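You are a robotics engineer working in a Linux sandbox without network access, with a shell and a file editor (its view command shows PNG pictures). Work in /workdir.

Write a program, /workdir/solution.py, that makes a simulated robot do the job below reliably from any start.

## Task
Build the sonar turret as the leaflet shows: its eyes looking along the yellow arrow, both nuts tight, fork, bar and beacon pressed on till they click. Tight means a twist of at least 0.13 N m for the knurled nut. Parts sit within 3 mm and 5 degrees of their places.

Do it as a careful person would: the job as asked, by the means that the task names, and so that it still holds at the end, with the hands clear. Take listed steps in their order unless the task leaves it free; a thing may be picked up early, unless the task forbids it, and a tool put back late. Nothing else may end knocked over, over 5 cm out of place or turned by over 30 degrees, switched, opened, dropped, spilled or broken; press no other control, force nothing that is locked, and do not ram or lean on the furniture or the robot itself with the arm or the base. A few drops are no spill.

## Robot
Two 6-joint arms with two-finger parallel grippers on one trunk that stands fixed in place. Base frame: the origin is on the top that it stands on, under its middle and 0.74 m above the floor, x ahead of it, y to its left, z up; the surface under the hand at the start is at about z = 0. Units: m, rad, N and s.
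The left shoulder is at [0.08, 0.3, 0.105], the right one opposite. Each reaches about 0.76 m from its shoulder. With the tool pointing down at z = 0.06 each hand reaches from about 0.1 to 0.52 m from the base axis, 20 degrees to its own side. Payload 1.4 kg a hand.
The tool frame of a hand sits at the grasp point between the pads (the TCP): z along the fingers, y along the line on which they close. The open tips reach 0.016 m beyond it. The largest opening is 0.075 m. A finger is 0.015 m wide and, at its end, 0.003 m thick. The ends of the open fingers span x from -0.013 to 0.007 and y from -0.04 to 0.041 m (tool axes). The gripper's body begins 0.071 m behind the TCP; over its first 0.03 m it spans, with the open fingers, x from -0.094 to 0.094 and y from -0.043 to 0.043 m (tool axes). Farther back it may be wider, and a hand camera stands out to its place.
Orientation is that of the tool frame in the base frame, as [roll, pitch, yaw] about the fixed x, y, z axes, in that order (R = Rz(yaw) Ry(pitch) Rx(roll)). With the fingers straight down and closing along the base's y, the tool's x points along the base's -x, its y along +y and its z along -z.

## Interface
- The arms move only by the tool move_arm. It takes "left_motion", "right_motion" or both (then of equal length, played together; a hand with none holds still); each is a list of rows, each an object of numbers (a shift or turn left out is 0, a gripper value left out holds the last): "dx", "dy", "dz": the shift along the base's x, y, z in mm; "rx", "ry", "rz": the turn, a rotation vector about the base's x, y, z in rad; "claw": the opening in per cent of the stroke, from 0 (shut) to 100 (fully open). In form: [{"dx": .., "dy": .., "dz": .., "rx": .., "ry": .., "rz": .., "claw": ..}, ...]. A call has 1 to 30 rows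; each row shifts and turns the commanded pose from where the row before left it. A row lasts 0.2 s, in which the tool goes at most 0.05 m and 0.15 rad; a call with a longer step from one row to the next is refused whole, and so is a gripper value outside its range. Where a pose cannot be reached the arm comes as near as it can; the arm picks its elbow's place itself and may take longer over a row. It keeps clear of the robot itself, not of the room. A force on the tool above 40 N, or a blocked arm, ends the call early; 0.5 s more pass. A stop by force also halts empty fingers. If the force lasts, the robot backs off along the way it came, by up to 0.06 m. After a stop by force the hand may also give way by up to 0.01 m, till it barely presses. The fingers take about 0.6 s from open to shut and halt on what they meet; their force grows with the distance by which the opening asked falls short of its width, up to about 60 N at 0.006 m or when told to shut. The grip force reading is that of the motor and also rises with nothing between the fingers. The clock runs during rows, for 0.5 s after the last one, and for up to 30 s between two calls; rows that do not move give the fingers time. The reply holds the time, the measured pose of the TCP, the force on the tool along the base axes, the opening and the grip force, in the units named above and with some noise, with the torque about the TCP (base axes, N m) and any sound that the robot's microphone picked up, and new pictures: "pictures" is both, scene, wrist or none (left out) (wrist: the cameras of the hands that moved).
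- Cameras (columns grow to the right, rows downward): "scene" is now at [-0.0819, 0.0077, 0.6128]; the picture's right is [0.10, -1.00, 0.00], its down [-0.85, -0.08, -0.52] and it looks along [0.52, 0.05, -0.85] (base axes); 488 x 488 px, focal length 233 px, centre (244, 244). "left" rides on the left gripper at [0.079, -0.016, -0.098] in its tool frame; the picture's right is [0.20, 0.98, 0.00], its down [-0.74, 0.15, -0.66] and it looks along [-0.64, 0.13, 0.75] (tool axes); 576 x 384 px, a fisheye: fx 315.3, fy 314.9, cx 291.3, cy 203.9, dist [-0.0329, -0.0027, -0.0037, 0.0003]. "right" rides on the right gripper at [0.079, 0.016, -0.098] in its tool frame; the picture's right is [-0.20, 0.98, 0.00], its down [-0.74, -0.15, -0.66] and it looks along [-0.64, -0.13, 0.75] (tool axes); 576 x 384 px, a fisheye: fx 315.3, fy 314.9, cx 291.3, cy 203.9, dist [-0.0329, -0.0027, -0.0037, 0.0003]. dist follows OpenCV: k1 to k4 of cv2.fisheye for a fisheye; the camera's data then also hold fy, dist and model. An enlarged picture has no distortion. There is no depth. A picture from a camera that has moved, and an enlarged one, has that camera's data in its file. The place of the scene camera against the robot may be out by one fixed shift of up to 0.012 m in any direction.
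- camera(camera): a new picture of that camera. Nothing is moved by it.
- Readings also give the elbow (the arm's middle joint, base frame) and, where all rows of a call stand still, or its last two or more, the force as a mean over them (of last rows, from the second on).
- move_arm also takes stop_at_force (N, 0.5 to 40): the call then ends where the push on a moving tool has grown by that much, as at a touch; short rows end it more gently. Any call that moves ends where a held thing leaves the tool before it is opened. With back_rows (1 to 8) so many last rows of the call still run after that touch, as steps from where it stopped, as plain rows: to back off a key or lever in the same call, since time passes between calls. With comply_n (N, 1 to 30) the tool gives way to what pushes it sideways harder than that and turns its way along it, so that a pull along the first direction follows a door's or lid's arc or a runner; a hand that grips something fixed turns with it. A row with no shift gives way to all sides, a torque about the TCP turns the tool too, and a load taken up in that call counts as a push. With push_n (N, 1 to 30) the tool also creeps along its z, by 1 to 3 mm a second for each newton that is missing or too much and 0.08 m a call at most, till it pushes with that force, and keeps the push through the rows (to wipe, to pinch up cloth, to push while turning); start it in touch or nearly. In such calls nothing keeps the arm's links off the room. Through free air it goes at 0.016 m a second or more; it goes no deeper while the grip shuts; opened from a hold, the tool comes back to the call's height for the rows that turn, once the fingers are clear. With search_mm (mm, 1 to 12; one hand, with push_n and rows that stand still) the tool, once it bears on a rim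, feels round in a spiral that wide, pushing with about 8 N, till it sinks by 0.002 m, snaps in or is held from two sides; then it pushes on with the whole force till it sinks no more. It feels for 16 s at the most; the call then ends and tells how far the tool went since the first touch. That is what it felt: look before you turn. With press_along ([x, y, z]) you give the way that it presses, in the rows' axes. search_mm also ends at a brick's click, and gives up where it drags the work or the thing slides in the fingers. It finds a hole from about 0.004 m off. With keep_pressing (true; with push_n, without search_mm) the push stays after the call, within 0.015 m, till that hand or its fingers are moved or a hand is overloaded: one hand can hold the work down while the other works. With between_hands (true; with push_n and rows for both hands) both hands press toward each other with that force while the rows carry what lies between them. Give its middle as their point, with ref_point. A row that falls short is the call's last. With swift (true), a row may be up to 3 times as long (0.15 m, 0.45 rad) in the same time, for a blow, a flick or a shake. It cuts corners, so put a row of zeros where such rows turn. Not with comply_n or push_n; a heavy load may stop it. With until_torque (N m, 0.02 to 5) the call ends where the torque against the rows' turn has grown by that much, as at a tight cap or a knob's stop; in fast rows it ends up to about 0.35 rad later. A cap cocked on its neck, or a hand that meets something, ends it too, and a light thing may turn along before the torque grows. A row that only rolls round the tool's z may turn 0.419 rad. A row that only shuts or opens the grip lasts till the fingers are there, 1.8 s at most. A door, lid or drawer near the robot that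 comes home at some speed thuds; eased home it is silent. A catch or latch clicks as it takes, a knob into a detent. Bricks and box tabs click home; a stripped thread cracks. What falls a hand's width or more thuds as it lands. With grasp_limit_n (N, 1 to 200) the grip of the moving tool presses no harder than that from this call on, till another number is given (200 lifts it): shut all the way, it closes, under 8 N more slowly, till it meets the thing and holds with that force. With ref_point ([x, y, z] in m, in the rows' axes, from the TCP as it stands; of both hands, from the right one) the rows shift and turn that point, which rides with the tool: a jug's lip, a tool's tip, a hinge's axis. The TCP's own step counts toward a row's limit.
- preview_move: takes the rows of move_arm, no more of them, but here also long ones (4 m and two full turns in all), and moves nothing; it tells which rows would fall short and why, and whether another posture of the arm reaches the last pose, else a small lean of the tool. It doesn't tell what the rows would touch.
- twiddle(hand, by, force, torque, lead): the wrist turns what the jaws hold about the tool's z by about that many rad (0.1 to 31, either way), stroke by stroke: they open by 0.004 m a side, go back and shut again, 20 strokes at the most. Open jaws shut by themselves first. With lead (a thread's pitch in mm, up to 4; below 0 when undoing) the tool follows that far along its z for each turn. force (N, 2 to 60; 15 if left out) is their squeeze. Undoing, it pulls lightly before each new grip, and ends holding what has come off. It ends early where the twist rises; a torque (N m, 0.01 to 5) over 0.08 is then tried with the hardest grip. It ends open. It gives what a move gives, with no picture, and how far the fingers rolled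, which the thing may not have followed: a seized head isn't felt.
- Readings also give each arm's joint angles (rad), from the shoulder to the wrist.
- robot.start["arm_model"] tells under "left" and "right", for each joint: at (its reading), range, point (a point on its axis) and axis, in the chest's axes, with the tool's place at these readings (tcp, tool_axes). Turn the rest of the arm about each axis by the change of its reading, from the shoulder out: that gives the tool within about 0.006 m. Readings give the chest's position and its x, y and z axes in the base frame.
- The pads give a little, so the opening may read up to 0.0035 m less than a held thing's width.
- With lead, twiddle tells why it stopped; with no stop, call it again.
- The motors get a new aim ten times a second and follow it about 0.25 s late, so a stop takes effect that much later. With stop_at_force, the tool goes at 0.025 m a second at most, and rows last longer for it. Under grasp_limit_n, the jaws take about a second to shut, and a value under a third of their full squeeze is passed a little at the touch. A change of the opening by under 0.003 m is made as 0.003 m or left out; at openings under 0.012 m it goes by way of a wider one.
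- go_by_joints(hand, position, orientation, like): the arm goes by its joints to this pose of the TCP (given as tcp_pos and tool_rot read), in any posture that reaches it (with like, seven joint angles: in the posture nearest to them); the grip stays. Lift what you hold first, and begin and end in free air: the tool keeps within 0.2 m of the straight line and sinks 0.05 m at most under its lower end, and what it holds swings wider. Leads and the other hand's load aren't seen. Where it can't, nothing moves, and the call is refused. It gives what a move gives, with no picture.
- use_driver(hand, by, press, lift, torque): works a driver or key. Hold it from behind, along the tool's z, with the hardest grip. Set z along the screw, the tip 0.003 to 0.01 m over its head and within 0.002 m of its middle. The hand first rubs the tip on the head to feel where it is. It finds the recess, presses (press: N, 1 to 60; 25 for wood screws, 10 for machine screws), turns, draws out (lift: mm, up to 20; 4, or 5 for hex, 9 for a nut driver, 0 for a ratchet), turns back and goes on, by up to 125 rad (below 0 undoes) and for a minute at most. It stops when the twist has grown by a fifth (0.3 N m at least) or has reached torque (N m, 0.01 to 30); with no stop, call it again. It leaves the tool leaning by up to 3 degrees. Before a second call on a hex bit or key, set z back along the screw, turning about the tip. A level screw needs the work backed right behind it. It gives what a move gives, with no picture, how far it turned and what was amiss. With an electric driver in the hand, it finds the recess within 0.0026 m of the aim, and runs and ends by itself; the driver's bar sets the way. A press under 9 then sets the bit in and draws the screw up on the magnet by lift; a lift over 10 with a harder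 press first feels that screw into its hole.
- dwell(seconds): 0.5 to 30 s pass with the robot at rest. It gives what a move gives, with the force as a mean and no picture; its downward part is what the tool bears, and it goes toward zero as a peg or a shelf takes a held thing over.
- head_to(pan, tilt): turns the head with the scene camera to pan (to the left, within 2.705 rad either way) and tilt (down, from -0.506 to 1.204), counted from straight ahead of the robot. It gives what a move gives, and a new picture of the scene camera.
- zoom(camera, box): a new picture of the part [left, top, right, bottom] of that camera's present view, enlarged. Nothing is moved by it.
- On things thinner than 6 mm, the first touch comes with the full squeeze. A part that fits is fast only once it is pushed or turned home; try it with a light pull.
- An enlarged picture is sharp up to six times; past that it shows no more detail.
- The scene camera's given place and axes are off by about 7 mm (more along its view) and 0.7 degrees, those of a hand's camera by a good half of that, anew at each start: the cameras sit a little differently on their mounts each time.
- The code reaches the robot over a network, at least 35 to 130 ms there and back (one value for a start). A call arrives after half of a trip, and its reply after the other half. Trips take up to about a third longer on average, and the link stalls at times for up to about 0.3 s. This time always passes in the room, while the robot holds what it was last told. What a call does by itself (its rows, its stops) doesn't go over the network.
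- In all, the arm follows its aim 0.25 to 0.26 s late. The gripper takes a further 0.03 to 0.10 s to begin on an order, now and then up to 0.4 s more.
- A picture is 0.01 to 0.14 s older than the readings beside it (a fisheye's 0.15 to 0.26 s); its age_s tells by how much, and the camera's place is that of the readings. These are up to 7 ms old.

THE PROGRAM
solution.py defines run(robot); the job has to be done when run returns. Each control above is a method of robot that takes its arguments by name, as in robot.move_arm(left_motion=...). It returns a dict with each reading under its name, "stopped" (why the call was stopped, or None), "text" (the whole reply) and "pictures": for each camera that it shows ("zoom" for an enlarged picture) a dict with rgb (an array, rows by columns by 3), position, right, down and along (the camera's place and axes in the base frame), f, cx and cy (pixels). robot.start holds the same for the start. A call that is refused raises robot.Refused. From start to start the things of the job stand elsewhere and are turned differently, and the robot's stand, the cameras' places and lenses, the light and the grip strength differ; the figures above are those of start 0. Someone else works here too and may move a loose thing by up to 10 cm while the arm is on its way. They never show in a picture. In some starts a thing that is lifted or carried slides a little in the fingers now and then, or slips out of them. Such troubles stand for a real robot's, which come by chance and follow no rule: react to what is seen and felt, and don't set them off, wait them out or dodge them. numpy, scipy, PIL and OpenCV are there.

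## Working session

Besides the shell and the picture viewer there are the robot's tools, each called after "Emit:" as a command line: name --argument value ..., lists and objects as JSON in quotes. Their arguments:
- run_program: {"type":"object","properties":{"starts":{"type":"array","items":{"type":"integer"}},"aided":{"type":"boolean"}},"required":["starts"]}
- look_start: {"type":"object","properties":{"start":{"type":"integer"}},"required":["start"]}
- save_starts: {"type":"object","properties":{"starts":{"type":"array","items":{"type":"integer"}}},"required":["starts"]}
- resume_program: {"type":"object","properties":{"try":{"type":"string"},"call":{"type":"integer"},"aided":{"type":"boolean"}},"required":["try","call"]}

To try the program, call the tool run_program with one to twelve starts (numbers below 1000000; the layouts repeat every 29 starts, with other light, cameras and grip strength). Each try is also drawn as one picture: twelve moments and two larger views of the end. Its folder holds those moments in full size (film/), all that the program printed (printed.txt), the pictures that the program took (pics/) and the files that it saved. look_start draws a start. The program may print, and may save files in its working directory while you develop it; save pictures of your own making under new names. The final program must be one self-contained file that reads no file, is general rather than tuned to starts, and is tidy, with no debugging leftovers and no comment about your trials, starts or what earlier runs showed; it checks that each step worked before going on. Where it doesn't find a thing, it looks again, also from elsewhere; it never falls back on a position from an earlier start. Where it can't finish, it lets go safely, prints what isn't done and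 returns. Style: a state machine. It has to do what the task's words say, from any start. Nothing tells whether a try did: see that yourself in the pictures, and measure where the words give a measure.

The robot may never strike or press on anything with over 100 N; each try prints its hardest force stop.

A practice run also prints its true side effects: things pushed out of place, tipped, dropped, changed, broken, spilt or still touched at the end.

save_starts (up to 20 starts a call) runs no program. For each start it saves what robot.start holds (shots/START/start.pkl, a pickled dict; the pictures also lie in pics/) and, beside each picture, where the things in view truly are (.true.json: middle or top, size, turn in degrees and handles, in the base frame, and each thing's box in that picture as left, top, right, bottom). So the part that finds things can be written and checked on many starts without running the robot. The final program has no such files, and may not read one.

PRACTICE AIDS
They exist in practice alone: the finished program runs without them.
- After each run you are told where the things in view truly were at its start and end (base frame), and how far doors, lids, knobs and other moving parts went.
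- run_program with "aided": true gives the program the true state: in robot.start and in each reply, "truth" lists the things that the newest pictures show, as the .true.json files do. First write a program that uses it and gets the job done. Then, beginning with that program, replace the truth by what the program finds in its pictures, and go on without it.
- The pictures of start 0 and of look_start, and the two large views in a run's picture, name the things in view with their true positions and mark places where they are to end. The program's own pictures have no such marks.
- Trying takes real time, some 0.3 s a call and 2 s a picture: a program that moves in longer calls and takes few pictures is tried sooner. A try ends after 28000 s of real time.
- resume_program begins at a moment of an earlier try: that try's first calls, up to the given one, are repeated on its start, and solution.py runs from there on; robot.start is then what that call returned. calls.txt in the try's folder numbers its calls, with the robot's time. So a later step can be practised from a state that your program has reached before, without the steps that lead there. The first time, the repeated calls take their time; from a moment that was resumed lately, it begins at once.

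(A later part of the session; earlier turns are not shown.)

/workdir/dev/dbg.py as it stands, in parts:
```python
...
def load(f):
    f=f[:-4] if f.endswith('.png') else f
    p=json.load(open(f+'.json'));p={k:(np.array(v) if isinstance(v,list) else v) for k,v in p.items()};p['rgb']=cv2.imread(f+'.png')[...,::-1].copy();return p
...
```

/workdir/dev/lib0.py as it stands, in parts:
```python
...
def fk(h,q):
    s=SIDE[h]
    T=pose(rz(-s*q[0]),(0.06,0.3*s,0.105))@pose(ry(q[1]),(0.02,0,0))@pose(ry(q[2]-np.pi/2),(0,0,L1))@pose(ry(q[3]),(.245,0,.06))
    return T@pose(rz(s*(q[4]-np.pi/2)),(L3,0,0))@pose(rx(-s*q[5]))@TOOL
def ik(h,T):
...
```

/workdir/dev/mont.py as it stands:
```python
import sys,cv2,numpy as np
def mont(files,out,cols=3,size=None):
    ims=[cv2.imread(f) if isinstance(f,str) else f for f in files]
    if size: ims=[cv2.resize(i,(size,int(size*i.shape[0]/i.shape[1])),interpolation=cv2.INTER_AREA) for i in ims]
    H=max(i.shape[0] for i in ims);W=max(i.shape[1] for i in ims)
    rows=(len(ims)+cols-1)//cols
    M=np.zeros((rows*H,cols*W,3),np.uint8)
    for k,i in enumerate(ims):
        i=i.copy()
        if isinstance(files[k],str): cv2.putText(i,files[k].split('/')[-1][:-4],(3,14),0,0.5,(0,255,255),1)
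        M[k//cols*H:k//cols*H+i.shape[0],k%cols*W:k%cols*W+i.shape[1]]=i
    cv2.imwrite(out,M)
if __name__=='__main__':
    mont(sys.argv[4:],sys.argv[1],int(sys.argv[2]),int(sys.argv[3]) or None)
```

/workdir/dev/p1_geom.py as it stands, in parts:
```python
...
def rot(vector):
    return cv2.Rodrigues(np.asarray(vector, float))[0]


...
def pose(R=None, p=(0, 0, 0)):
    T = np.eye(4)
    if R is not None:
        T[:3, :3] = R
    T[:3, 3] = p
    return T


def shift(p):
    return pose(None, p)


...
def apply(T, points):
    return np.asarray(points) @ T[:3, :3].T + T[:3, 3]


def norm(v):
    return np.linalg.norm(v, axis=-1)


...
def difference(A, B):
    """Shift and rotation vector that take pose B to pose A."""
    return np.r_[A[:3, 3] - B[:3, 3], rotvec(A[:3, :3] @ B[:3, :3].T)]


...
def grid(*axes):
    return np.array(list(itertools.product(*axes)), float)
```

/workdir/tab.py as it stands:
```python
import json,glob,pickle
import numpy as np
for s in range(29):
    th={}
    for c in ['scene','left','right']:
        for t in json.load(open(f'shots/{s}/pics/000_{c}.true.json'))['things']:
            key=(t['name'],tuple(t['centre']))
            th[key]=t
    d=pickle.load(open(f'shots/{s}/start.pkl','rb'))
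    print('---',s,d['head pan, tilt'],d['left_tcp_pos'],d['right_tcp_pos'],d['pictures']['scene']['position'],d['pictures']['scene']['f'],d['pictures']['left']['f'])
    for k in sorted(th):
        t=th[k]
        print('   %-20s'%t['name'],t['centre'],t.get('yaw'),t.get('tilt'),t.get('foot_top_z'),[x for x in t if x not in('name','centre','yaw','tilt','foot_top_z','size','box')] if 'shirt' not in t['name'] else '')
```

View /workdir/pics/m.png

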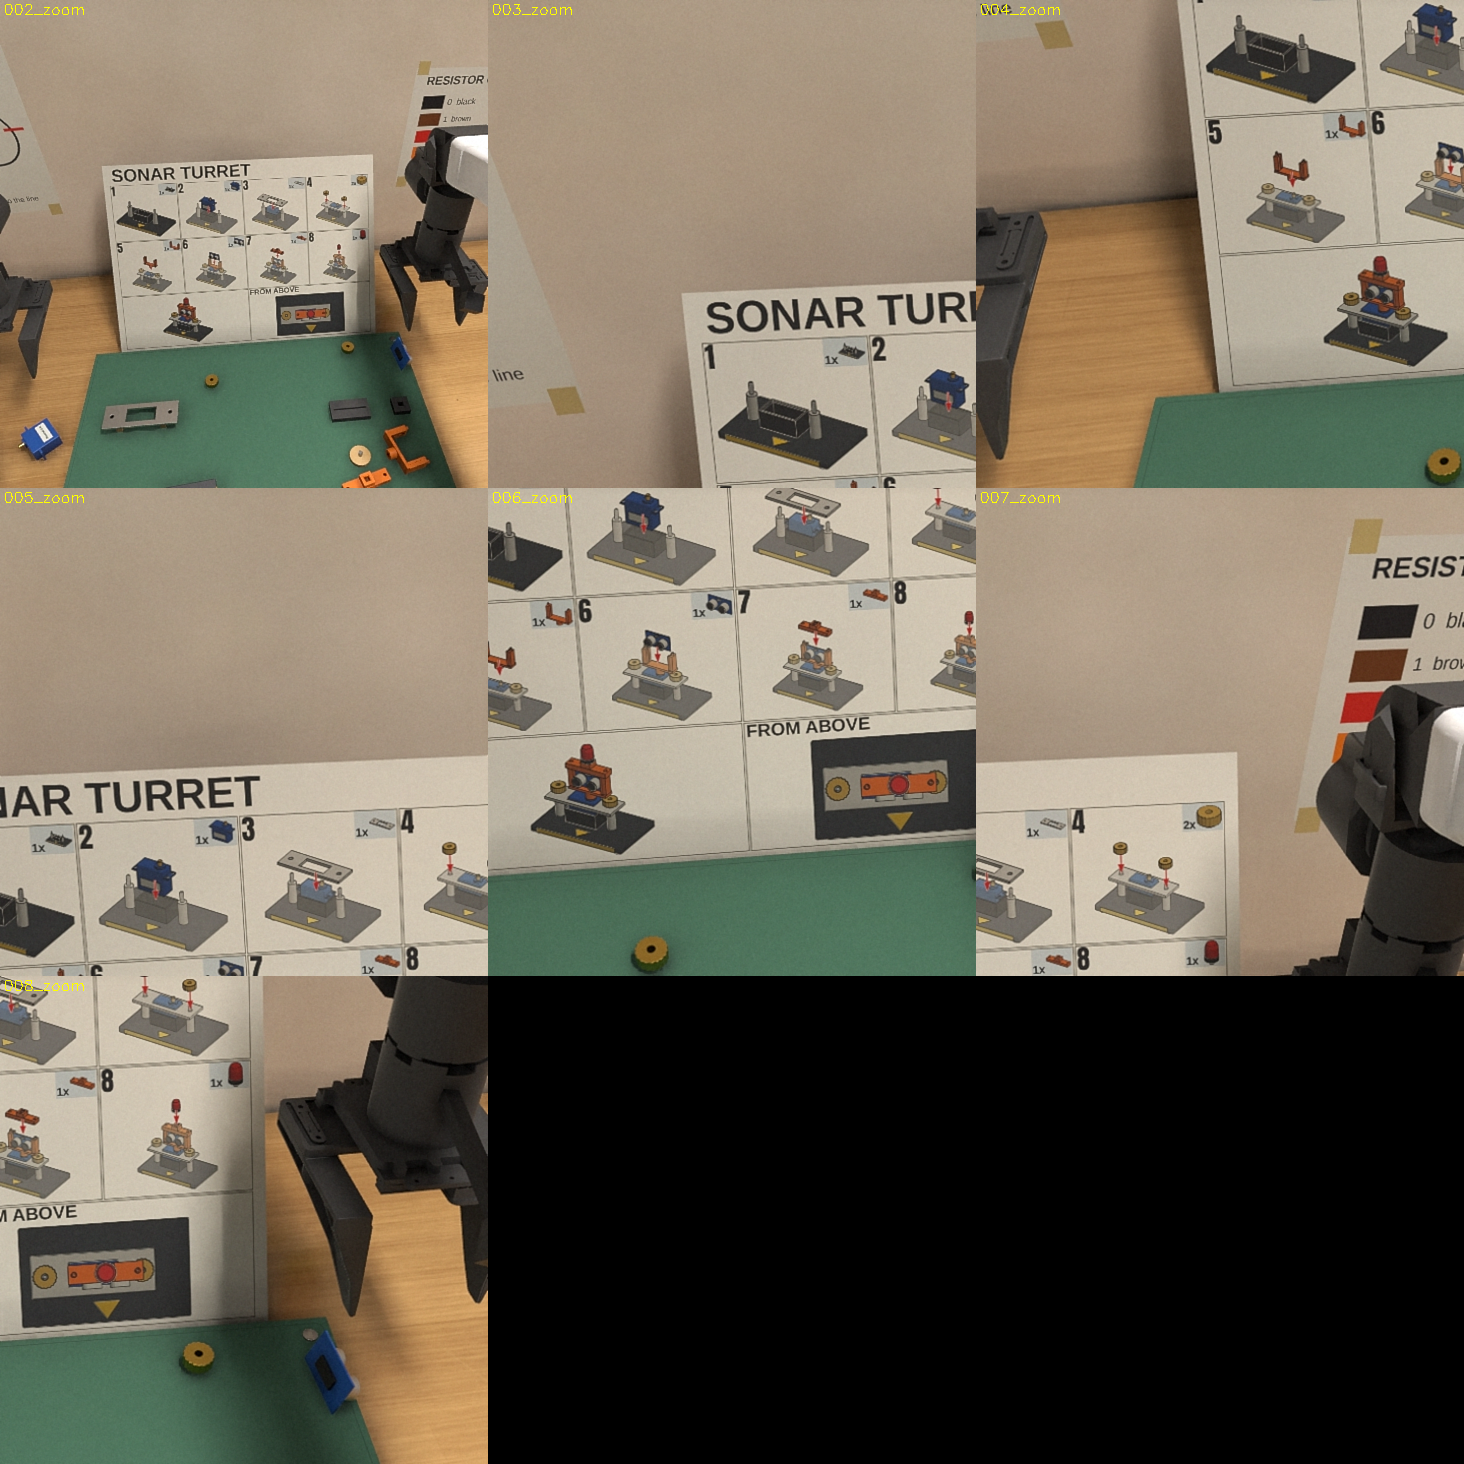

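View /workdir/pics/m1.png

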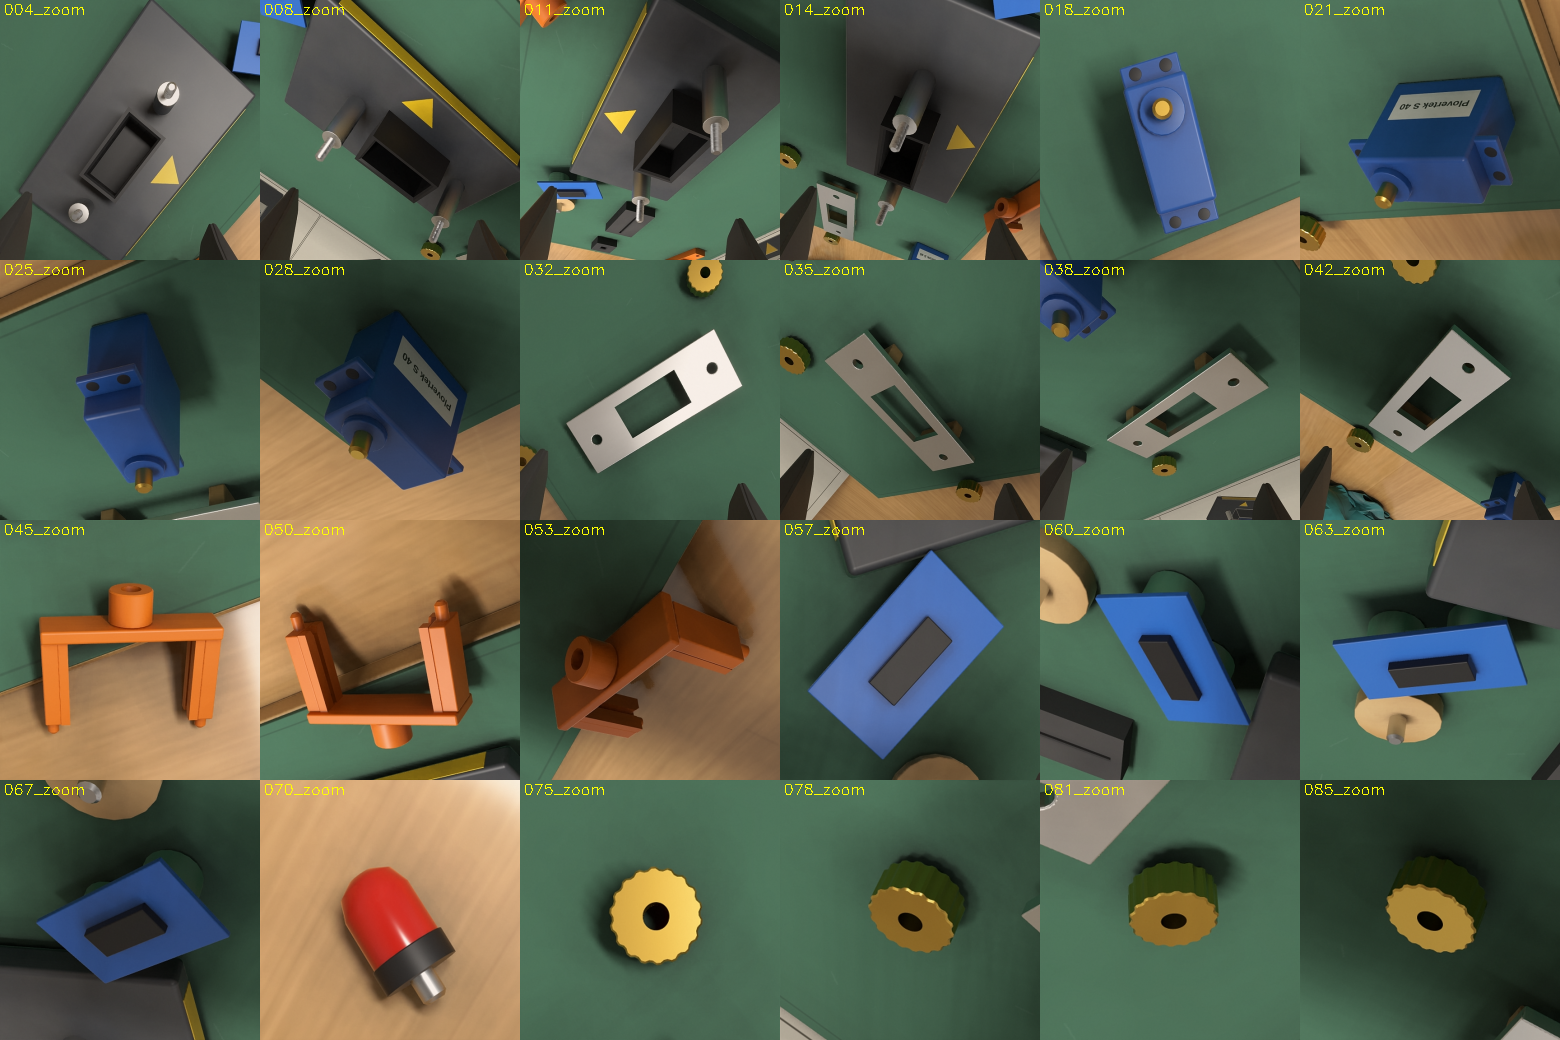

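```bash
cd /workdir; python3 dev/mont.py pics/m.png 4 400 $(for s in 2 3 7 18 19 8 12 15 21 23 25 28; do echo shots/$s/pics/000_scene.png; done); python3 tab.py | grep -E '^---|board' | paste - - | awk '{$1="";print}' | cut -c1-200
```

```text
 0 [0.099, 1.025] [0.3977, 0.2967, 0.1242] [0.308, -0.298, 0.1818] [-0.0819 0.0077 0.6128] 233.1 315.3 turret parts board [0.341, 0.077, 0.013] -135.0 0 [0.0, 0.025] []
 1 [0.15, 0.834] [0.3984, 0.2968, 0.1129] [0.3087, -0.2973, 0.1819] [-0.0685 0.0138 0.6292] 251.1 315.3 turret parts board [0.341, 0.077, 0.013] -135.0 0 [0.0, 0.025] []
 2 [0.014, 1.107] [0.3962, 0.2973, 0.1131] [0.3975, -0.2968, 0.1201] [-0.0883 0.001 0.6067] 202.1 315.3 turret parts board [0.351, -0.029, 0.013] -93.0 0 [0.0, 0.025] []
 3 [0.33, 0.963] [0.3983, 0.2969, 0.1192] [0.3973, -0.2973, 0.1214] [-0.081 0.027 0.6179] 209.2 315.3 turret parts board [0.313, 0.244, 0.013] -86.0 0 [0.0, 0.025] []
 4 [-0.031, 1.007] [0.3979, 0.2973, 0.1208] [0.3075, -0.2973, 0.182] [-0.08 -0.0025 0.6143] 187.0 315.3 turret parts board [0.338, 0.068, 0.013] -135.0 0 [0.0, 0.025] []
 5 [0.152, 0.944] [0.3987, 0.297, 0.1416] [0.3077, -0.2972, 0.1819] [-0.0761 0.0128 0.6194] 195.3 315.3 turret parts board [0.341, 0.077, 0.013] -135.0 0 [0.0, 0.025] []
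 6 [0.182, 1.004] [0.398, 0.2971, 0.1081] [0.3078, -0.2975, 0.1817] [-0.0811 0.0146 0.6145] 232.0 315.3 turret parts board [0.341, 0.077, 0.013] -135.0 0 [0.0, 0.025] []
 7 [0.866, 1.101] [0.3971, 0.2972, 0.1262] [0.3987, -0.2973, 0.1279] [-0.1132 0.055 0.607 ] 190.9 315.3 turret parts board [0.287, 0.245, 0.013] -90.0 0 [0.0, 0.025] []
 8 [0.335, 1.087] [0.3981, 0.2963, 0.1078] [0.3021, -0.2423, 0.1814] [-0.0906 0.0241 0.6081] 241.4 315.3 turret parts board [0.346, 0.126, 0.013] -135.0 0 [0.0, 0.025] []
 9 [0.208, 1.025] [0.3985, 0.2971, 0.1177] [0.3081, -0.3004, 0.1818] [-0.0831 0.0162 0.6128] 198.0 315.3 turret parts board [0.345, 0.086, 0.013] -133.0 0 [0.0, 0.025] []
 10 [0.307, 0.956] [0.3975, 0.2971, 0.1238] [0.3083, -0.2978, 0.1814] [-0.08 0.0253 0.6183] 193.7 315.3 turret parts board [0.341, 0.077, 0.013] -135.0 0 [0.0, 0.025] []
 11 [0.173, 0.901] [0.3969, 0.2974, 0.1279] [0.3077, -0.2977, 0.181] [-0.0733 0.015 0.6231] 213.0 315.3 turret parts board [0.341, 0.077, 0.013] -135.0 0 [0.0, 0.025] []
 12 [-0.038, 1.049] [0.3972, 0.2975, 0.1296] [0.3106, -0.2974, 0.1812] [-0.0835 -0.003 0.6109] 246.0 315.3 turret parts board [0.355, 0.072, 0.013] -137.0 0 [0.0, 0.025] []
 13 [0.284, 1.096] [0.3975, 0.2965, 0.1237] [0.3084, -0.298, 0.1821] [-0.0903 0.0204 0.6074] 248.0 315.3 turret parts board [0.334, 0.061, 0.013] -135.0 0 [0.0, 0.025] []
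 14 [0.394, 1.011] [0.3978, 0.2974, 0.1402] [0.3086, -0.2997, 0.1817] [-0.0864 0.0307 0.614 ] 242.5 315.3 turret parts board [0.34, 0.075, 0.013] -134.0 0 [0.0, 0.025] []
 15 [0.276, 1.117] [0.3969, 0.2972, 0.1294] [0.3064, -0.2968, 0.1791] [-0.0919 0.0194 0.606 ] 204.3 315.3 turret parts board [0.341, 0.077, 0.013] -135.0 0 [0.0, 0.025] []
 16 [0.077, 0.862] [0.3983, 0.2974, 0.1415] [0.309, -0.297, 0.1811] [-0.0696 0.007 0.6266] 212.7 315.3 turret parts board [0.364, 0.086, 0.013] -135.0 0 [0.0, 0.025] []
 17 [-0.01, 0.997] [0.3955, 0.297, 0.1373] [0.3078, -0.2976, 0.1818] [-0.0792 -0.0008 0.615 ] 188.7 315.3 turret parts board [0.34, 0.058, 0.013] -136.0 0 [0.0, 0.025] []
 18 [0.335, 1.082] [0.3972, 0.297, 0.1137] [0.3981, -0.2969, 0.1209] [-0.0904 0.0243 0.6084] 221.2 315.3 turret parts board [0.333, 0.241, 0.013] -95.0 0 [0.0, 0.025] []
 19 [0.499, 0.894] [0.3948, 0.2973, 0.1139] [0.3979, -0.2968, 0.1205] [-0.0823 0.0424 0.6238] 243.5 315.3 turret parts board [0.337, 0.254, 0.013] -94.0 0 [0.0, 0.025] []
 20 [0.218, 1.058] [0.3986, 0.297, 0.1158] [0.3102, -0.2973, 0.1814] [-0.086 0.0164 0.6103] 214.6 315.3 turret parts board [0.341, 0.077, 0.013] -135.0 0 [0.0, 0.025] []
 21 [0.559, 1.134] [0.3968, 0.2973, 0.1262] [0.3023, -0.2423, 0.1815] [-0.1013 0.0367 0.6048] 210.7 315.3 turret parts board [0.326, 0.148, 0.013] -136.0 0 [0.0, 0.025] []
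 22 [0.339, 1.077] [0.3974, 0.297, 0.1247] [0.3097, -0.2972, 0.181] [-0.09 0.0247 0.6088] 199.5 315.3 turret parts board [0.341, 0.077, 0.013] -135.0 0 [0.0, 0.025] []
 23 [0.187, 0.956] [0.3987, 0.2971, 0.1185] [0.3056, -0.299, 0.1262] [-0.0776 0.0156 0.6183] 188.2 315.3 turret parts board [0.33, 0.107, 0.013] -135.0 0 [0.0, 0.025] []
 24 [0.442, 1.094] [0.3982, 0.2969, 0.1198] [0.3076, -0.2964, 0.1814] [-0.0942 0.0311 0.6076] 215.5 315.3 turret parts board [0.341, 0.077, 0.013] -135.0 0 [0.0, 0.025] []
 25 [0.225, 1.018] [0.397, 0.2967, 0.1246] [0.3085, -0.2984, 0.1818] [-0.0828 0.0178 0.6134] 238.2 315.3 turret parts board [0.382, 0.091, 0.013] -137.0 0 [0.0, 0.025] []
 26 [0.26, 0.962] [0.3971, 0.2973, 0.1236] [0.305, -0.2979, 0.1795] [-0.0793 0.0215 0.6179] 209.9 315.3 turret parts board [0.34, 0.086, 0.013] -134.0 0 [0.0, 0.025] []
 27 [0.288, 1.009] [0.3979, 0.2967, 0.1239] [0.3098, -0.2976, 0.1841] [-0.0835 0.0227 0.6141] 247.7 315.3 turret parts board [0.341, 0.077, 0.013] -135.0 0 [0.0, 0.025] []
 28 [0.225, 0.848] [0.398, 0.2971, 0.1193] [0.3077, -0.2975, 0.182] [-0.0707 0.0204 0.628 ] 187.2 315.3 turret parts board [0.342, 0.052, 0.013] -135.0 0 [0.0, 0.025] []
```

View /workdir/pics/m.png

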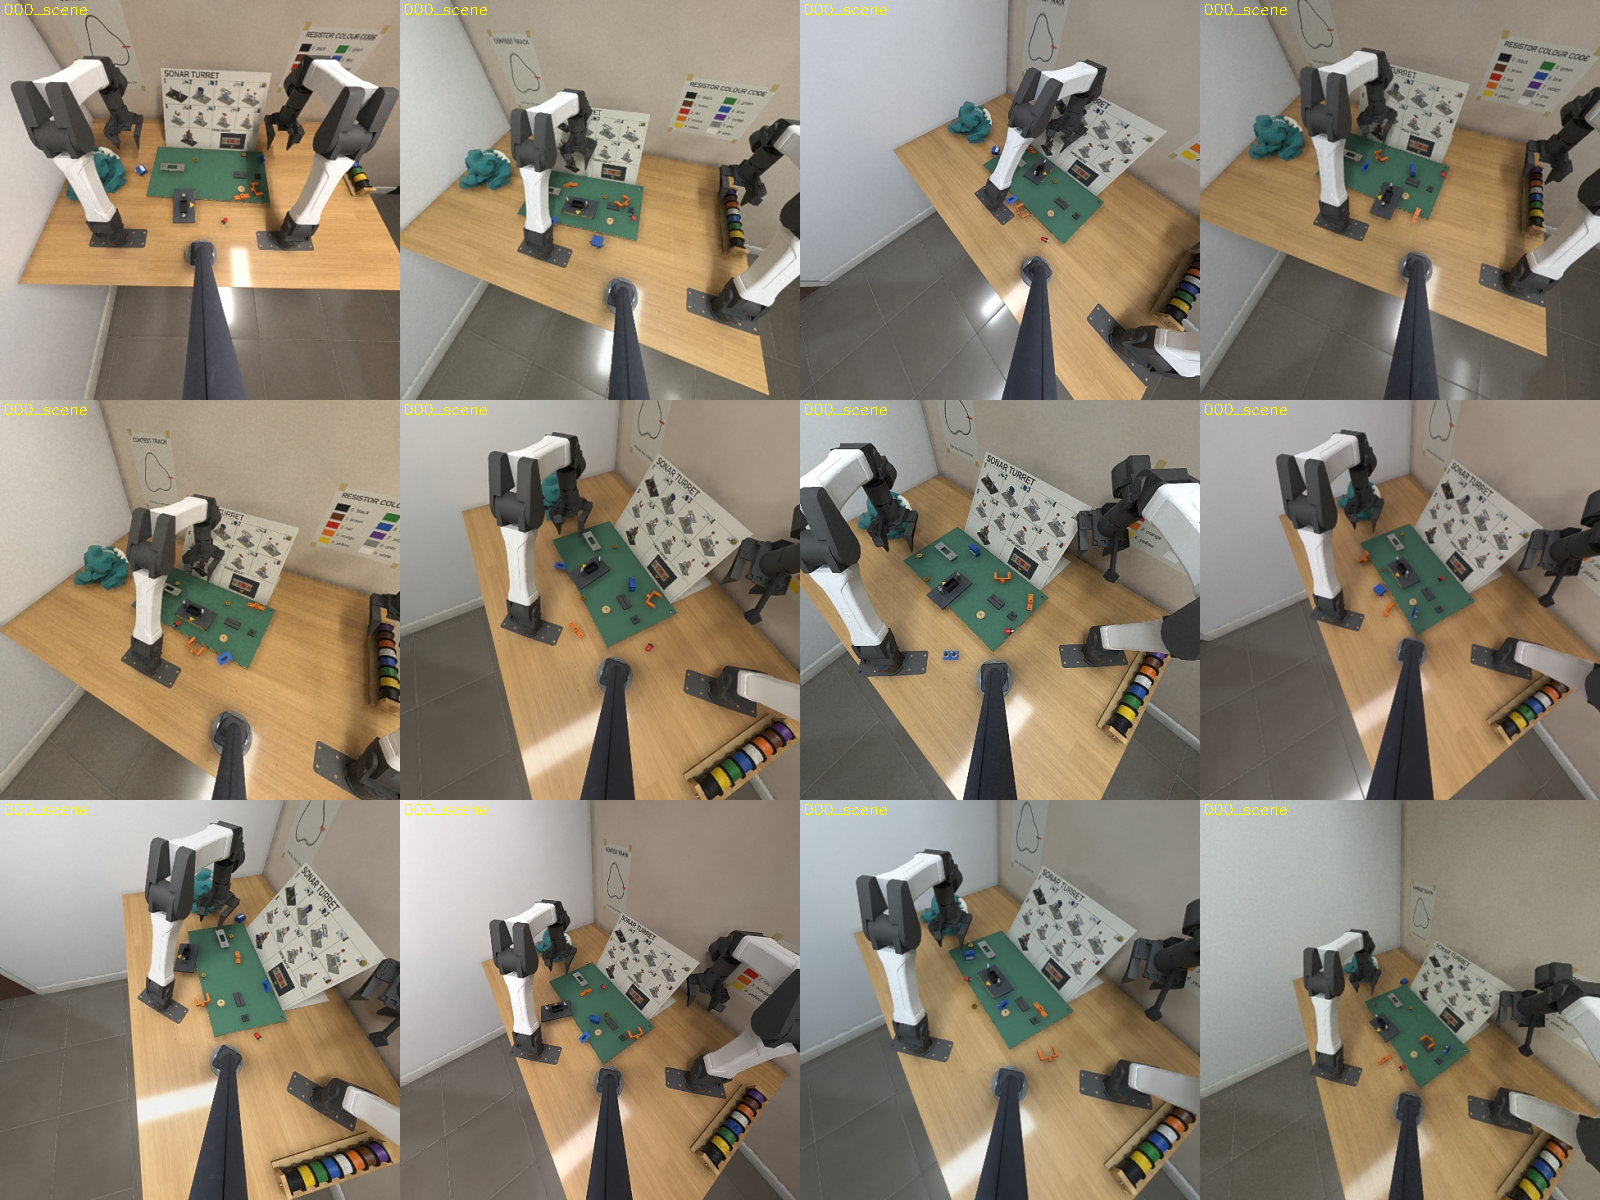

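```bash
cd /workdir; cat > dev/t1.py <<'E'
import json,numpy as np,collections
A=collections.defaultdict(list)
for s in range(29):
    th={}
    for c in ['scene','left','right']:
        for t in json.load(open(f'shots/{s}/pics/000_{c}.true.json'))['things']: th[(t['name'],tuple(t['centre']))]=t
    B=[t for t in th.values() if 'board' in t['name']][0];a=np.radians(B['yaw']);R=np.array([[np.cos(a),np.sin(a)],[-np.sin(a),np.cos(a)]])
    for t in th.values():
        p=R@(np.array(t['centre'])-B['centre'])[:2]
        A[t['name']].append((s,round(p[0]*1000),round(p[1]*1000),t.get('tilt')))
    A['origin'].append((s,*np.round(R@-np.array(B['centre'][:2])*1000).astype(int),0))
for k,v in A.items():
    a=np.array([x[1:3] for x in v]);print(k,len(v),a.min(0),a.max(0),sorted(collections.Counter(x[3] for x in v).items(),key=str))
print([x[:3] for x in A['teal club t-shirt']])
E
python3 dev/t1.py; cat runs/004_start2/pics/003_zoom.json; cat runs/004_start2/calls.txt | head
```

```text
turret foot 29 [-148 -181] [77 40] [(0, 17), (10, 2), (2, 1), (3, 2), (5, 5), (6, 2)]
blue pan servo 29 [-299 -178] [198 139] [(0, 21), (107, 1), (19, 1), (75, 1), (90, 5)]
clamp plate 29 [-161    4] [-159    6] [(0, 29)]
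sonar sensor 29 [-191 -233] [272 109] [(23, 16), (75, 1), (78, 1), (87, 2), (90, 9)]
knurled nut 53 [-312 -197] [154 125] [(0, 50), (180, 2), (37, 1)]
sensor fork 29 [-161 -187] [324  99] [(105, 1), (110, 1), (115, 1), (75, 1), (77, 1), (83, 1), (85, 1), (90, 3), (94, 19)]
top bar 29 [-161 -197] [241 106] [(0, 27), (18, 2)]
red beacon 29 [ -76 -221] [306 105] [(139, 1), (146, 1), (93, 21), (94, 6)]
turret parts board 29 [0 0] [0 0] [(0, 29)]
leaflet 29 [ -2 231] [  2 232] [(0, 29)]
teal club t-shirt 25 [-523  -45] [-466   23] [(None, 25)]
origin 29 [ -11 -352] [ 341 -120] [(0, 29)]
[(0, -506, -6), (1, -506, -6), (2, -479, -45), (4, -515, -10), (5, -506, -6), (6, -506, -6), (8, -468, -24), (9, -497, 15), (10, -506, -6), (11, -506, -6), (12, -499, -37), (13, -523, -12), (14, -508, 3), (15, -506, -6), (16, -484, -16), (17, -520, -27), (20, -506, -6), (21, -467, -2), (22, -506, -6), (23, -493, 23), (24, -506, -6), (25, -466, -41), (26, -501, 10), (27, -506, -6), (28, -523, -24)]
{"position": [-0.0608, -0.015, 0.642], "right": [-0.1494, -0.9888, 0.0], "down": [-0.6377, 0.0964, -0.7642], "along": [0.7557, -0.1142, -0.6449], "f": 1232.6, "cx": 658.8, "cy": 524.6, "age_s": 0.046}1 1.4 s head_to
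2 1.4 s zoom
3 1.6 s zoom
4 1.7 s zoom
5 1.8 s zoom
6 1.9 s zoom
7 2.0 s zoom
8 2.1 s zoom
```

```bash
cd /workdir; ls runs/009_start3/pics/*.png | tr '\n' ' '; python3 dev/mont.py pics/m.png 3 520 $(ls runs/009_start3/pics/*zoom.png | head -9)
```

```text
runs/009_start3/pics/000_left.png runs/009_start3/pics/000_right.png runs/009_start3/pics/000_scene.png runs/009_start3/pics/006_left.png runs/009_start3/pics/007_zoom.png runs/009_start3/pics/008_right.png runs/009_start3/pics/009_zoom.png runs/009_start3/pics/011_left.png runs/009_start3/pics/012_zoom.png runs/009_start3/pics/013_right.png runs/009_start3/pics/015_zoom.png runs/009_start3/pics/017_left.png runs/009_start3/pics/018_zoom.png runs/009_start3/pics/019_right.png runs/009_start3/pics/020_zoom.png runs/009_start3/pics/023_left.png runs/009_start3/pics/024_zoom.png runs/009_start3/pics/025_right.png runs/009_start3/pics/026_zoom.png runs/009_start3/pics/028_left.png runs/009_start3/pics/029_zoom.png runs/009_start3/pics/030_right.png runs/009_start3/pics/031_zoom.png runs/009_start3/pics/034_left.png runs/009_start3/pics/035_zoom.png runs/009_start3/pics/036_right.png runs/009_start3/pics/037_zoom.png 
```

View /workdir/pics/m.png

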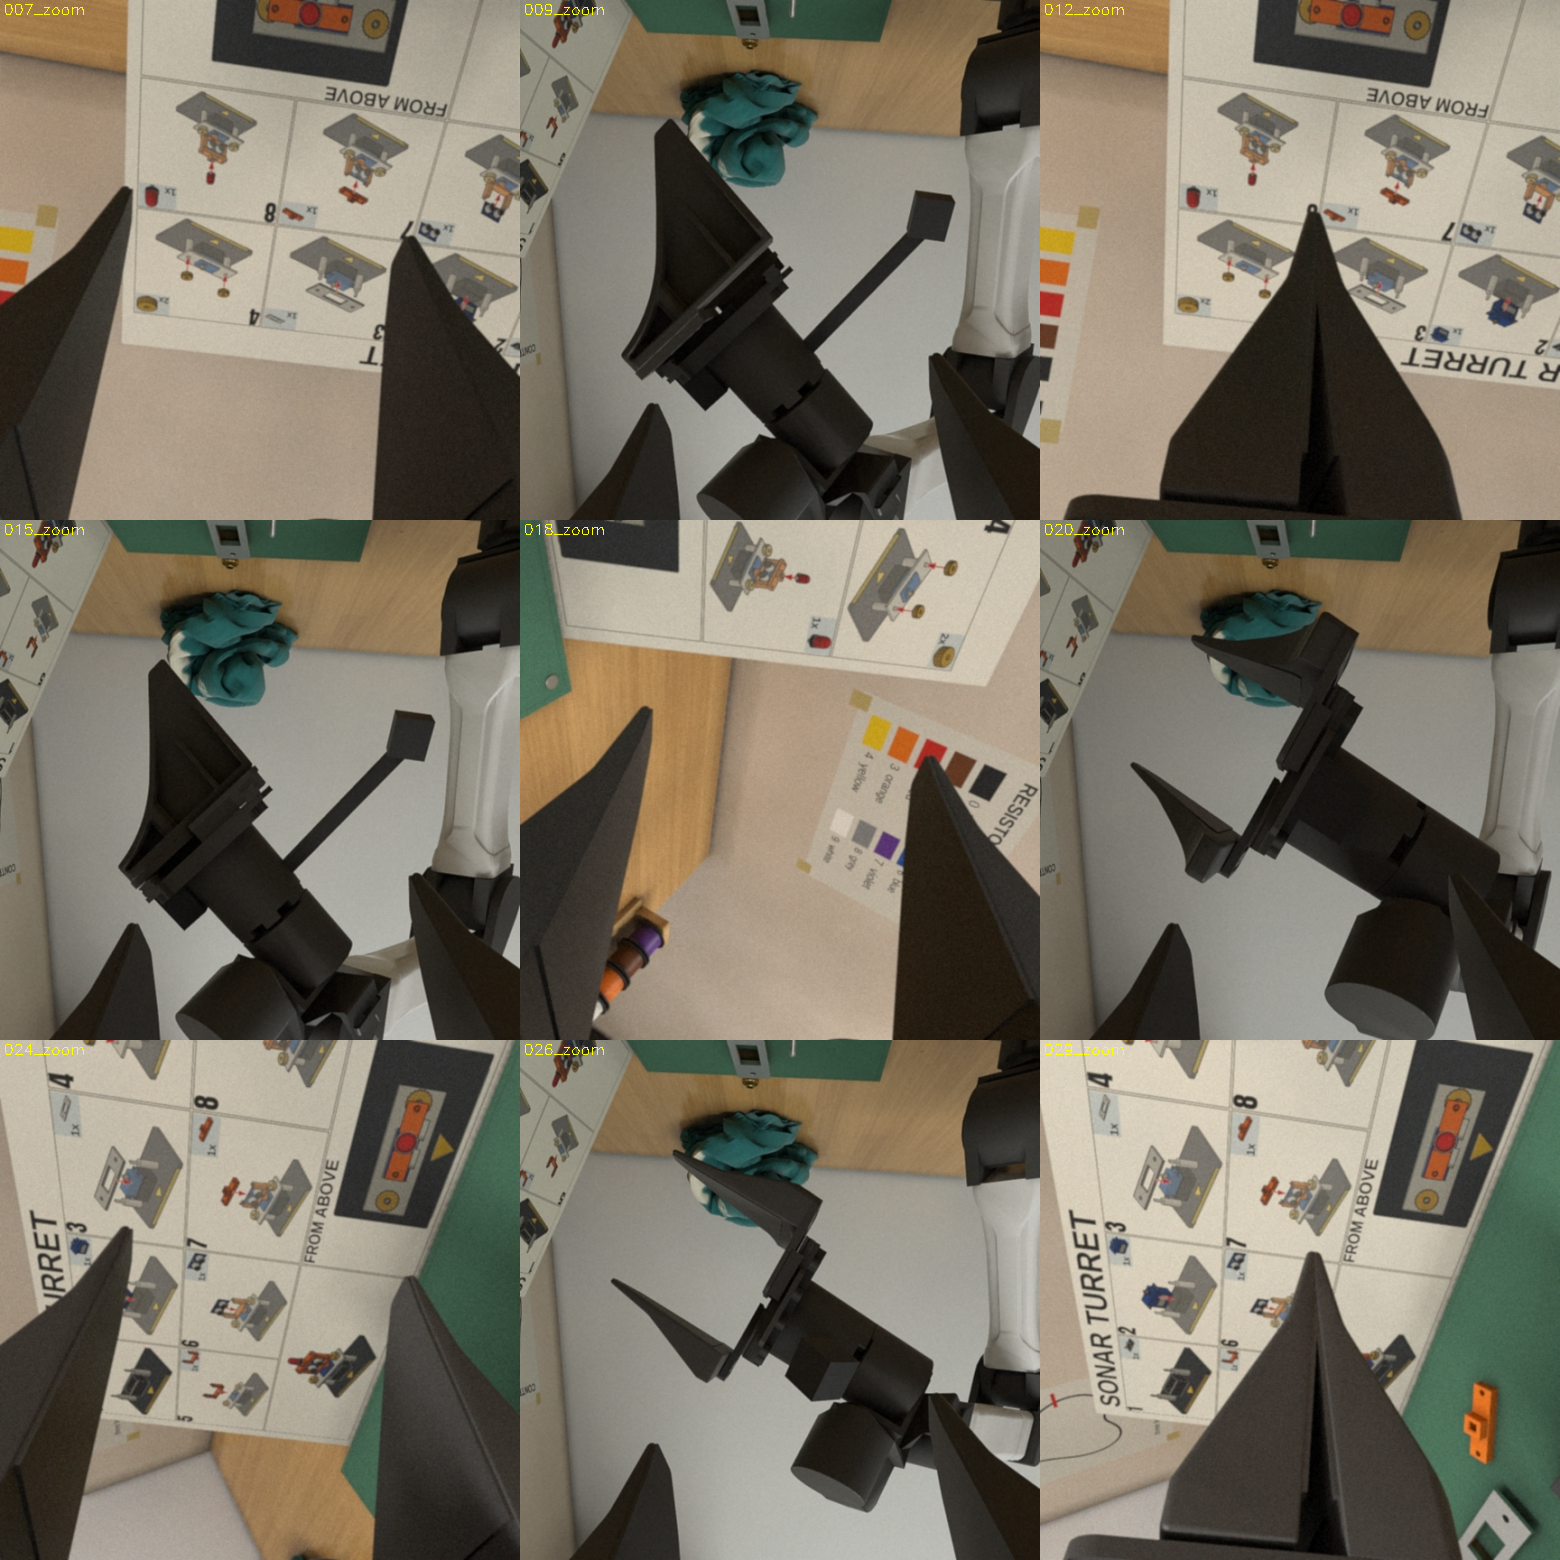

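```bash
cd /workdir; cat > dev/p5_kin.py <<'E'
from p1_geom import *
import math


# ---------------------------------------------------------------- the arms' linkage
# Joints: swivel, shoulder, elbow, wrist pitch, wrist yaw, roll; at zero the upper arm
# stands upright and the rest points ahead.

LINKS = np.array([(0, 0, 0), (0.02, 0, 0), (0, 0, 0.264), (0.245, 0, 0.06), (0.074, 0, 0), (0, 0, 0)])
AXES = np.array([Z, Y, Y, Y, Z, X])
TOOL = pose(np.array([Z, Y, -X]), (0.1664, 0, -0.044))
LOWEST = np.array([-2.58, -1.536, -1.536, -1.536, -1.536, -2.059])
HIGHEST = np.array([2.58, 2.059, 1.483, 1.536, 1.536, 2.059])
BASES = {'left': np.array([0.06, 0.3, 0.105]), 'right': np.array([0.06, -0.3, 0.105])}


def joint_frames(base, q):
    """The frame after each joint, and last the tool's."""
    frames = [shift(base)]
    for link, axis, angle in zip(LINKS, AXES, q):
        frames.append(frames[-1] @ pose(rot(axis * angle), link))
    return np.array(frames[1:] + [frames[-1] @ TOOL])


def forward(base, q):
    return joint_frames(base, q)[-1]


def inverse(base, T):
    """Joint angles for a tool pose, or None where it is too far."""
    x, y, z = (T[:3, 3] - base - T[:3, :3] @ (TOOL[:3, 3] @ TOOL[:3, :3])).tolist()
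    swivel = math.atan2(y, x)
    R = rot(-swivel * Z) @ T[:3, :3]
    pitch, yaw = math.atan2(-R[2, 2], R[0, 2]), math.asin(max(-1, min(1, R[1, 2])))
    roll = math.atan2(R[1, 0], R[1, 1])
    upper, fore, crook = LINKS[2, 2], math.hypot(*LINKS[3]), math.atan2(LINKS[3, 2], LINKS[3, 0])
    out = math.hypot(x, y) - LINKS[1, 0] - LINKS[4, 0] * math.cos(pitch)
    up = z + LINKS[4, 0] * math.sin(pitch)
    cosine = (out * out + up * up - upper * upper - fore * fore) / (2 * upper * fore)
    if abs(cosine) > 1:
        return None
    bend = math.acos(cosine)
    shoulder = math.atan2(out, up) - math.atan2(fore * math.sin(bend), upper + fore * cosine)
    elbow = bend + crook - math.pi / 2
    wrist = (pitch - shoulder - elbow + math.pi) % (2 * math.pi) - math.pi
    return np.array([swivel, shoulder, elbow, wrist, yaw, roll])


def leeway(q):
    """How far the joints are from their nearest stop; below zero where the pose is out of reach."""
    return -1.0 if q is None else min((q - LOWEST).min(), (HIGHEST - q).min())


def jacobian(frames, point):
    """Shift of a point of the tool, and its turn, for each joint."""
    axes = np.einsum('nij,nj->ni', frames[:6, :3, :3], AXES)
    return np.c_[np.cross(axes, point - frames[:6, :3, 3]), axes].T
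E
cat > /tmp/t.py <<'E'
import sys;sys.path.insert(0,'/workdir/dev')
from p5_kin import *
import lib0,time
q=np.array([.3,.2,-.3,.5,-.4,.7])
for h in BASES:
    T=forward(BASES[h],q);print(inverse(BASES[h],T),np.abs(lib0.fk(h,lib0.ik(h,T))-T).max(),lib0.ik(h,T))
t=time.time()
for i in range(1000):leeway(inverse(BASES[h],T))
print(time.time()-t);t=time.time()
for i in range(1000):forward(BASES[h],q)
print(time.time()-t)
for h,q in (('left',[1.9,0.15,0.35,.8,0,0]),('right',[0,-.9,.7,1.1,0,0]),('right',[0,-1.0,.55,1.2,0,0])):
    print(joint_frames(BASES[h],q)[:,:3,3])
E
python3 /tmp/t.py
```

```text
[ 0.3  0.2 -0.3  0.5 -0.4  0.7] 1.6653345369377348e-16 [-0.3     0.2     1.2708  0.5     1.1708 -0.7   ]
[ 0.3  0.2 -0.3  0.5 -0.4  0.7] 1.1102230246251565e-16 [0.3    0.2    1.2708 0.5    1.9708 0.7   ]
0.019716739654541016
0.06515979766845703
[[ 0.06    0.3     0.105 ]
 [ 0.0535  0.3189  0.105 ]
 [ 0.0408  0.3563  0.366 ]
 [-0.038   0.5869  0.3012]
 [-0.0444  0.6057  0.2299]
 [-0.0444  0.6057  0.2299]
 [-0.0451  0.6077  0.0578]]
[[ 0.06   -0.3     0.105 ]
 [ 0.08   -0.3     0.105 ]
 [-0.1268 -0.3     0.2691]
 [ 0.1014 -0.3     0.3766]
 [ 0.1474 -0.3     0.3186]
 [ 0.1474 -0.3     0.3186]
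 [ 0.2164 -0.3     0.1609]]
[[ 0.06   -0.3     0.105 ]
 [ 0.08   -0.3     0.105 ]
 [-0.1421 -0.3     0.2476]
 [ 0.0524 -0.3     0.4082]
 [ 0.1065 -0.3     0.3578]
 [ 0.1065 -0.3     0.3578]
 [ 0.1983 -0.3     0.2122]]
```

```bash
cd /workdir
cat > solution.py <<'E'
import sys;sys.path.insert(0,'/workdir/dev')
from p5_kin import *
import pickle
def tool(r,h): return pose(Rotation.from_euler('xyz',r[h+'_tool_rot']).as_matrix(),r[h+'_tcp_pos'])
def rows(h,qs):
    out=[]
    for a,b in zip(qs,qs[1:]):
        n=1
        while True:
            P=[forward(BASES[h],a+(b-a)*k/n) for k in range(n+1)]
            D=np.array([difference(B,A) for A,B in zip(P,P[1:])])
            if norm(D[:,:3]).max()<.048 and norm(D[:,3:]).max()<.145:break
            n+=1
        out+=[dict(zip(('dx','dy','dz','rx','ry','rz'),(d*[1000,1000,1000,1,1,1]).tolist())) for d in D]
    return out
def run(robot):
    r=robot.start;data={'start':{k:v for k,v in r.items() if k!='pictures'}}
    B=[t for t in r['truth'] if 'board' in t['name']][0];TB=pose(rot(Z*B['yaw']*DEG),B['centre'])
    q={h:inverse(BASES[h],tool(r,h)) for h in BASES}
    data['K']={h:inv(tool(r,h))@pose(np.array([p['right'],p['down'],p['along']]).T,p['position']) for h,p in r['pictures'].items() if h in BASES}
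    def play(h,R):
        for i in range(0,len(R),30):
            r=robot.move_arm(**{h+'_motion':R[i:i+30]})
            if r['stopped']:print(r['stopped'])
        return r
    fold=np.array([0,-.9,.6,1.1,0,0])
    play('left',rows('left',[q['left'],np.array([0,-.3,0.1,1.2,0,0]),np.array([1.9,-.1,0.1,1.2,0,0])]))
    play('right',rows('right',[q['right'],fold]))
    c=TB[:3,3]
    r=robot.head_to(pan=float(np.arctan2(c[1],c[0]+.13)),tilt=1.0)
    p=r['pictures']['scene'];data['scene']=p;data['truth']=r['truth']
    P=apply(TB,grid((-.36,.36),(-.27,.17),(0,)))
    d=(P-p['position'])@np.array([p['right'],p['down'],p['along']]).T
    uv=d[:,:2]/d[:,2:]*p['f']+244
    side=488*p['f']/1050
    lo,hi=np.maximum(uv.min(0),0),np.minimum(uv.max(0),488)
    n=np.ceil((hi-lo)/(side-2)).astype(int);o=np.clip((lo+hi)/2-n*(side-2)/2,0,488-n*(side-2)-2)
    hull=cv2.convexHull(uv.astype(np.float32));data['tiles']=[]
    for i,j in grid(range(n[0]),range(n[1])):
        a=o+np.array([i,j])*(side-2)
        if cv2.intersectConvexConvex(hull,cv2.convexHull((a+side*grid((0,1),(0,1))).astype(np.float32)))[0]<30:continue
        data['tiles'].append(robot.zoom(camera='scene',box=[*a.tolist(),*(a+side).tolist()])['pictures']['zoom'])
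    data['fingers']=[]
    for h in BASES:
        for claw in (100,45):
            robot.move_arm(**{h+'_motion':[{'claw':claw},{},{},{}]})
            r=robot.move_arm(**{h+'_motion':[{}]})
            z=robot.zoom(camera=h,box=[161,124,421,384])['pictures']['zoom']
            data['fingers'].append((h,r[h+'_grip_width'],tool(r,h),z))
    print(len(data['tiles']))
    pickle.dump(data,open('survey.pkl','wb'))
E
```

```text
(no output)
```

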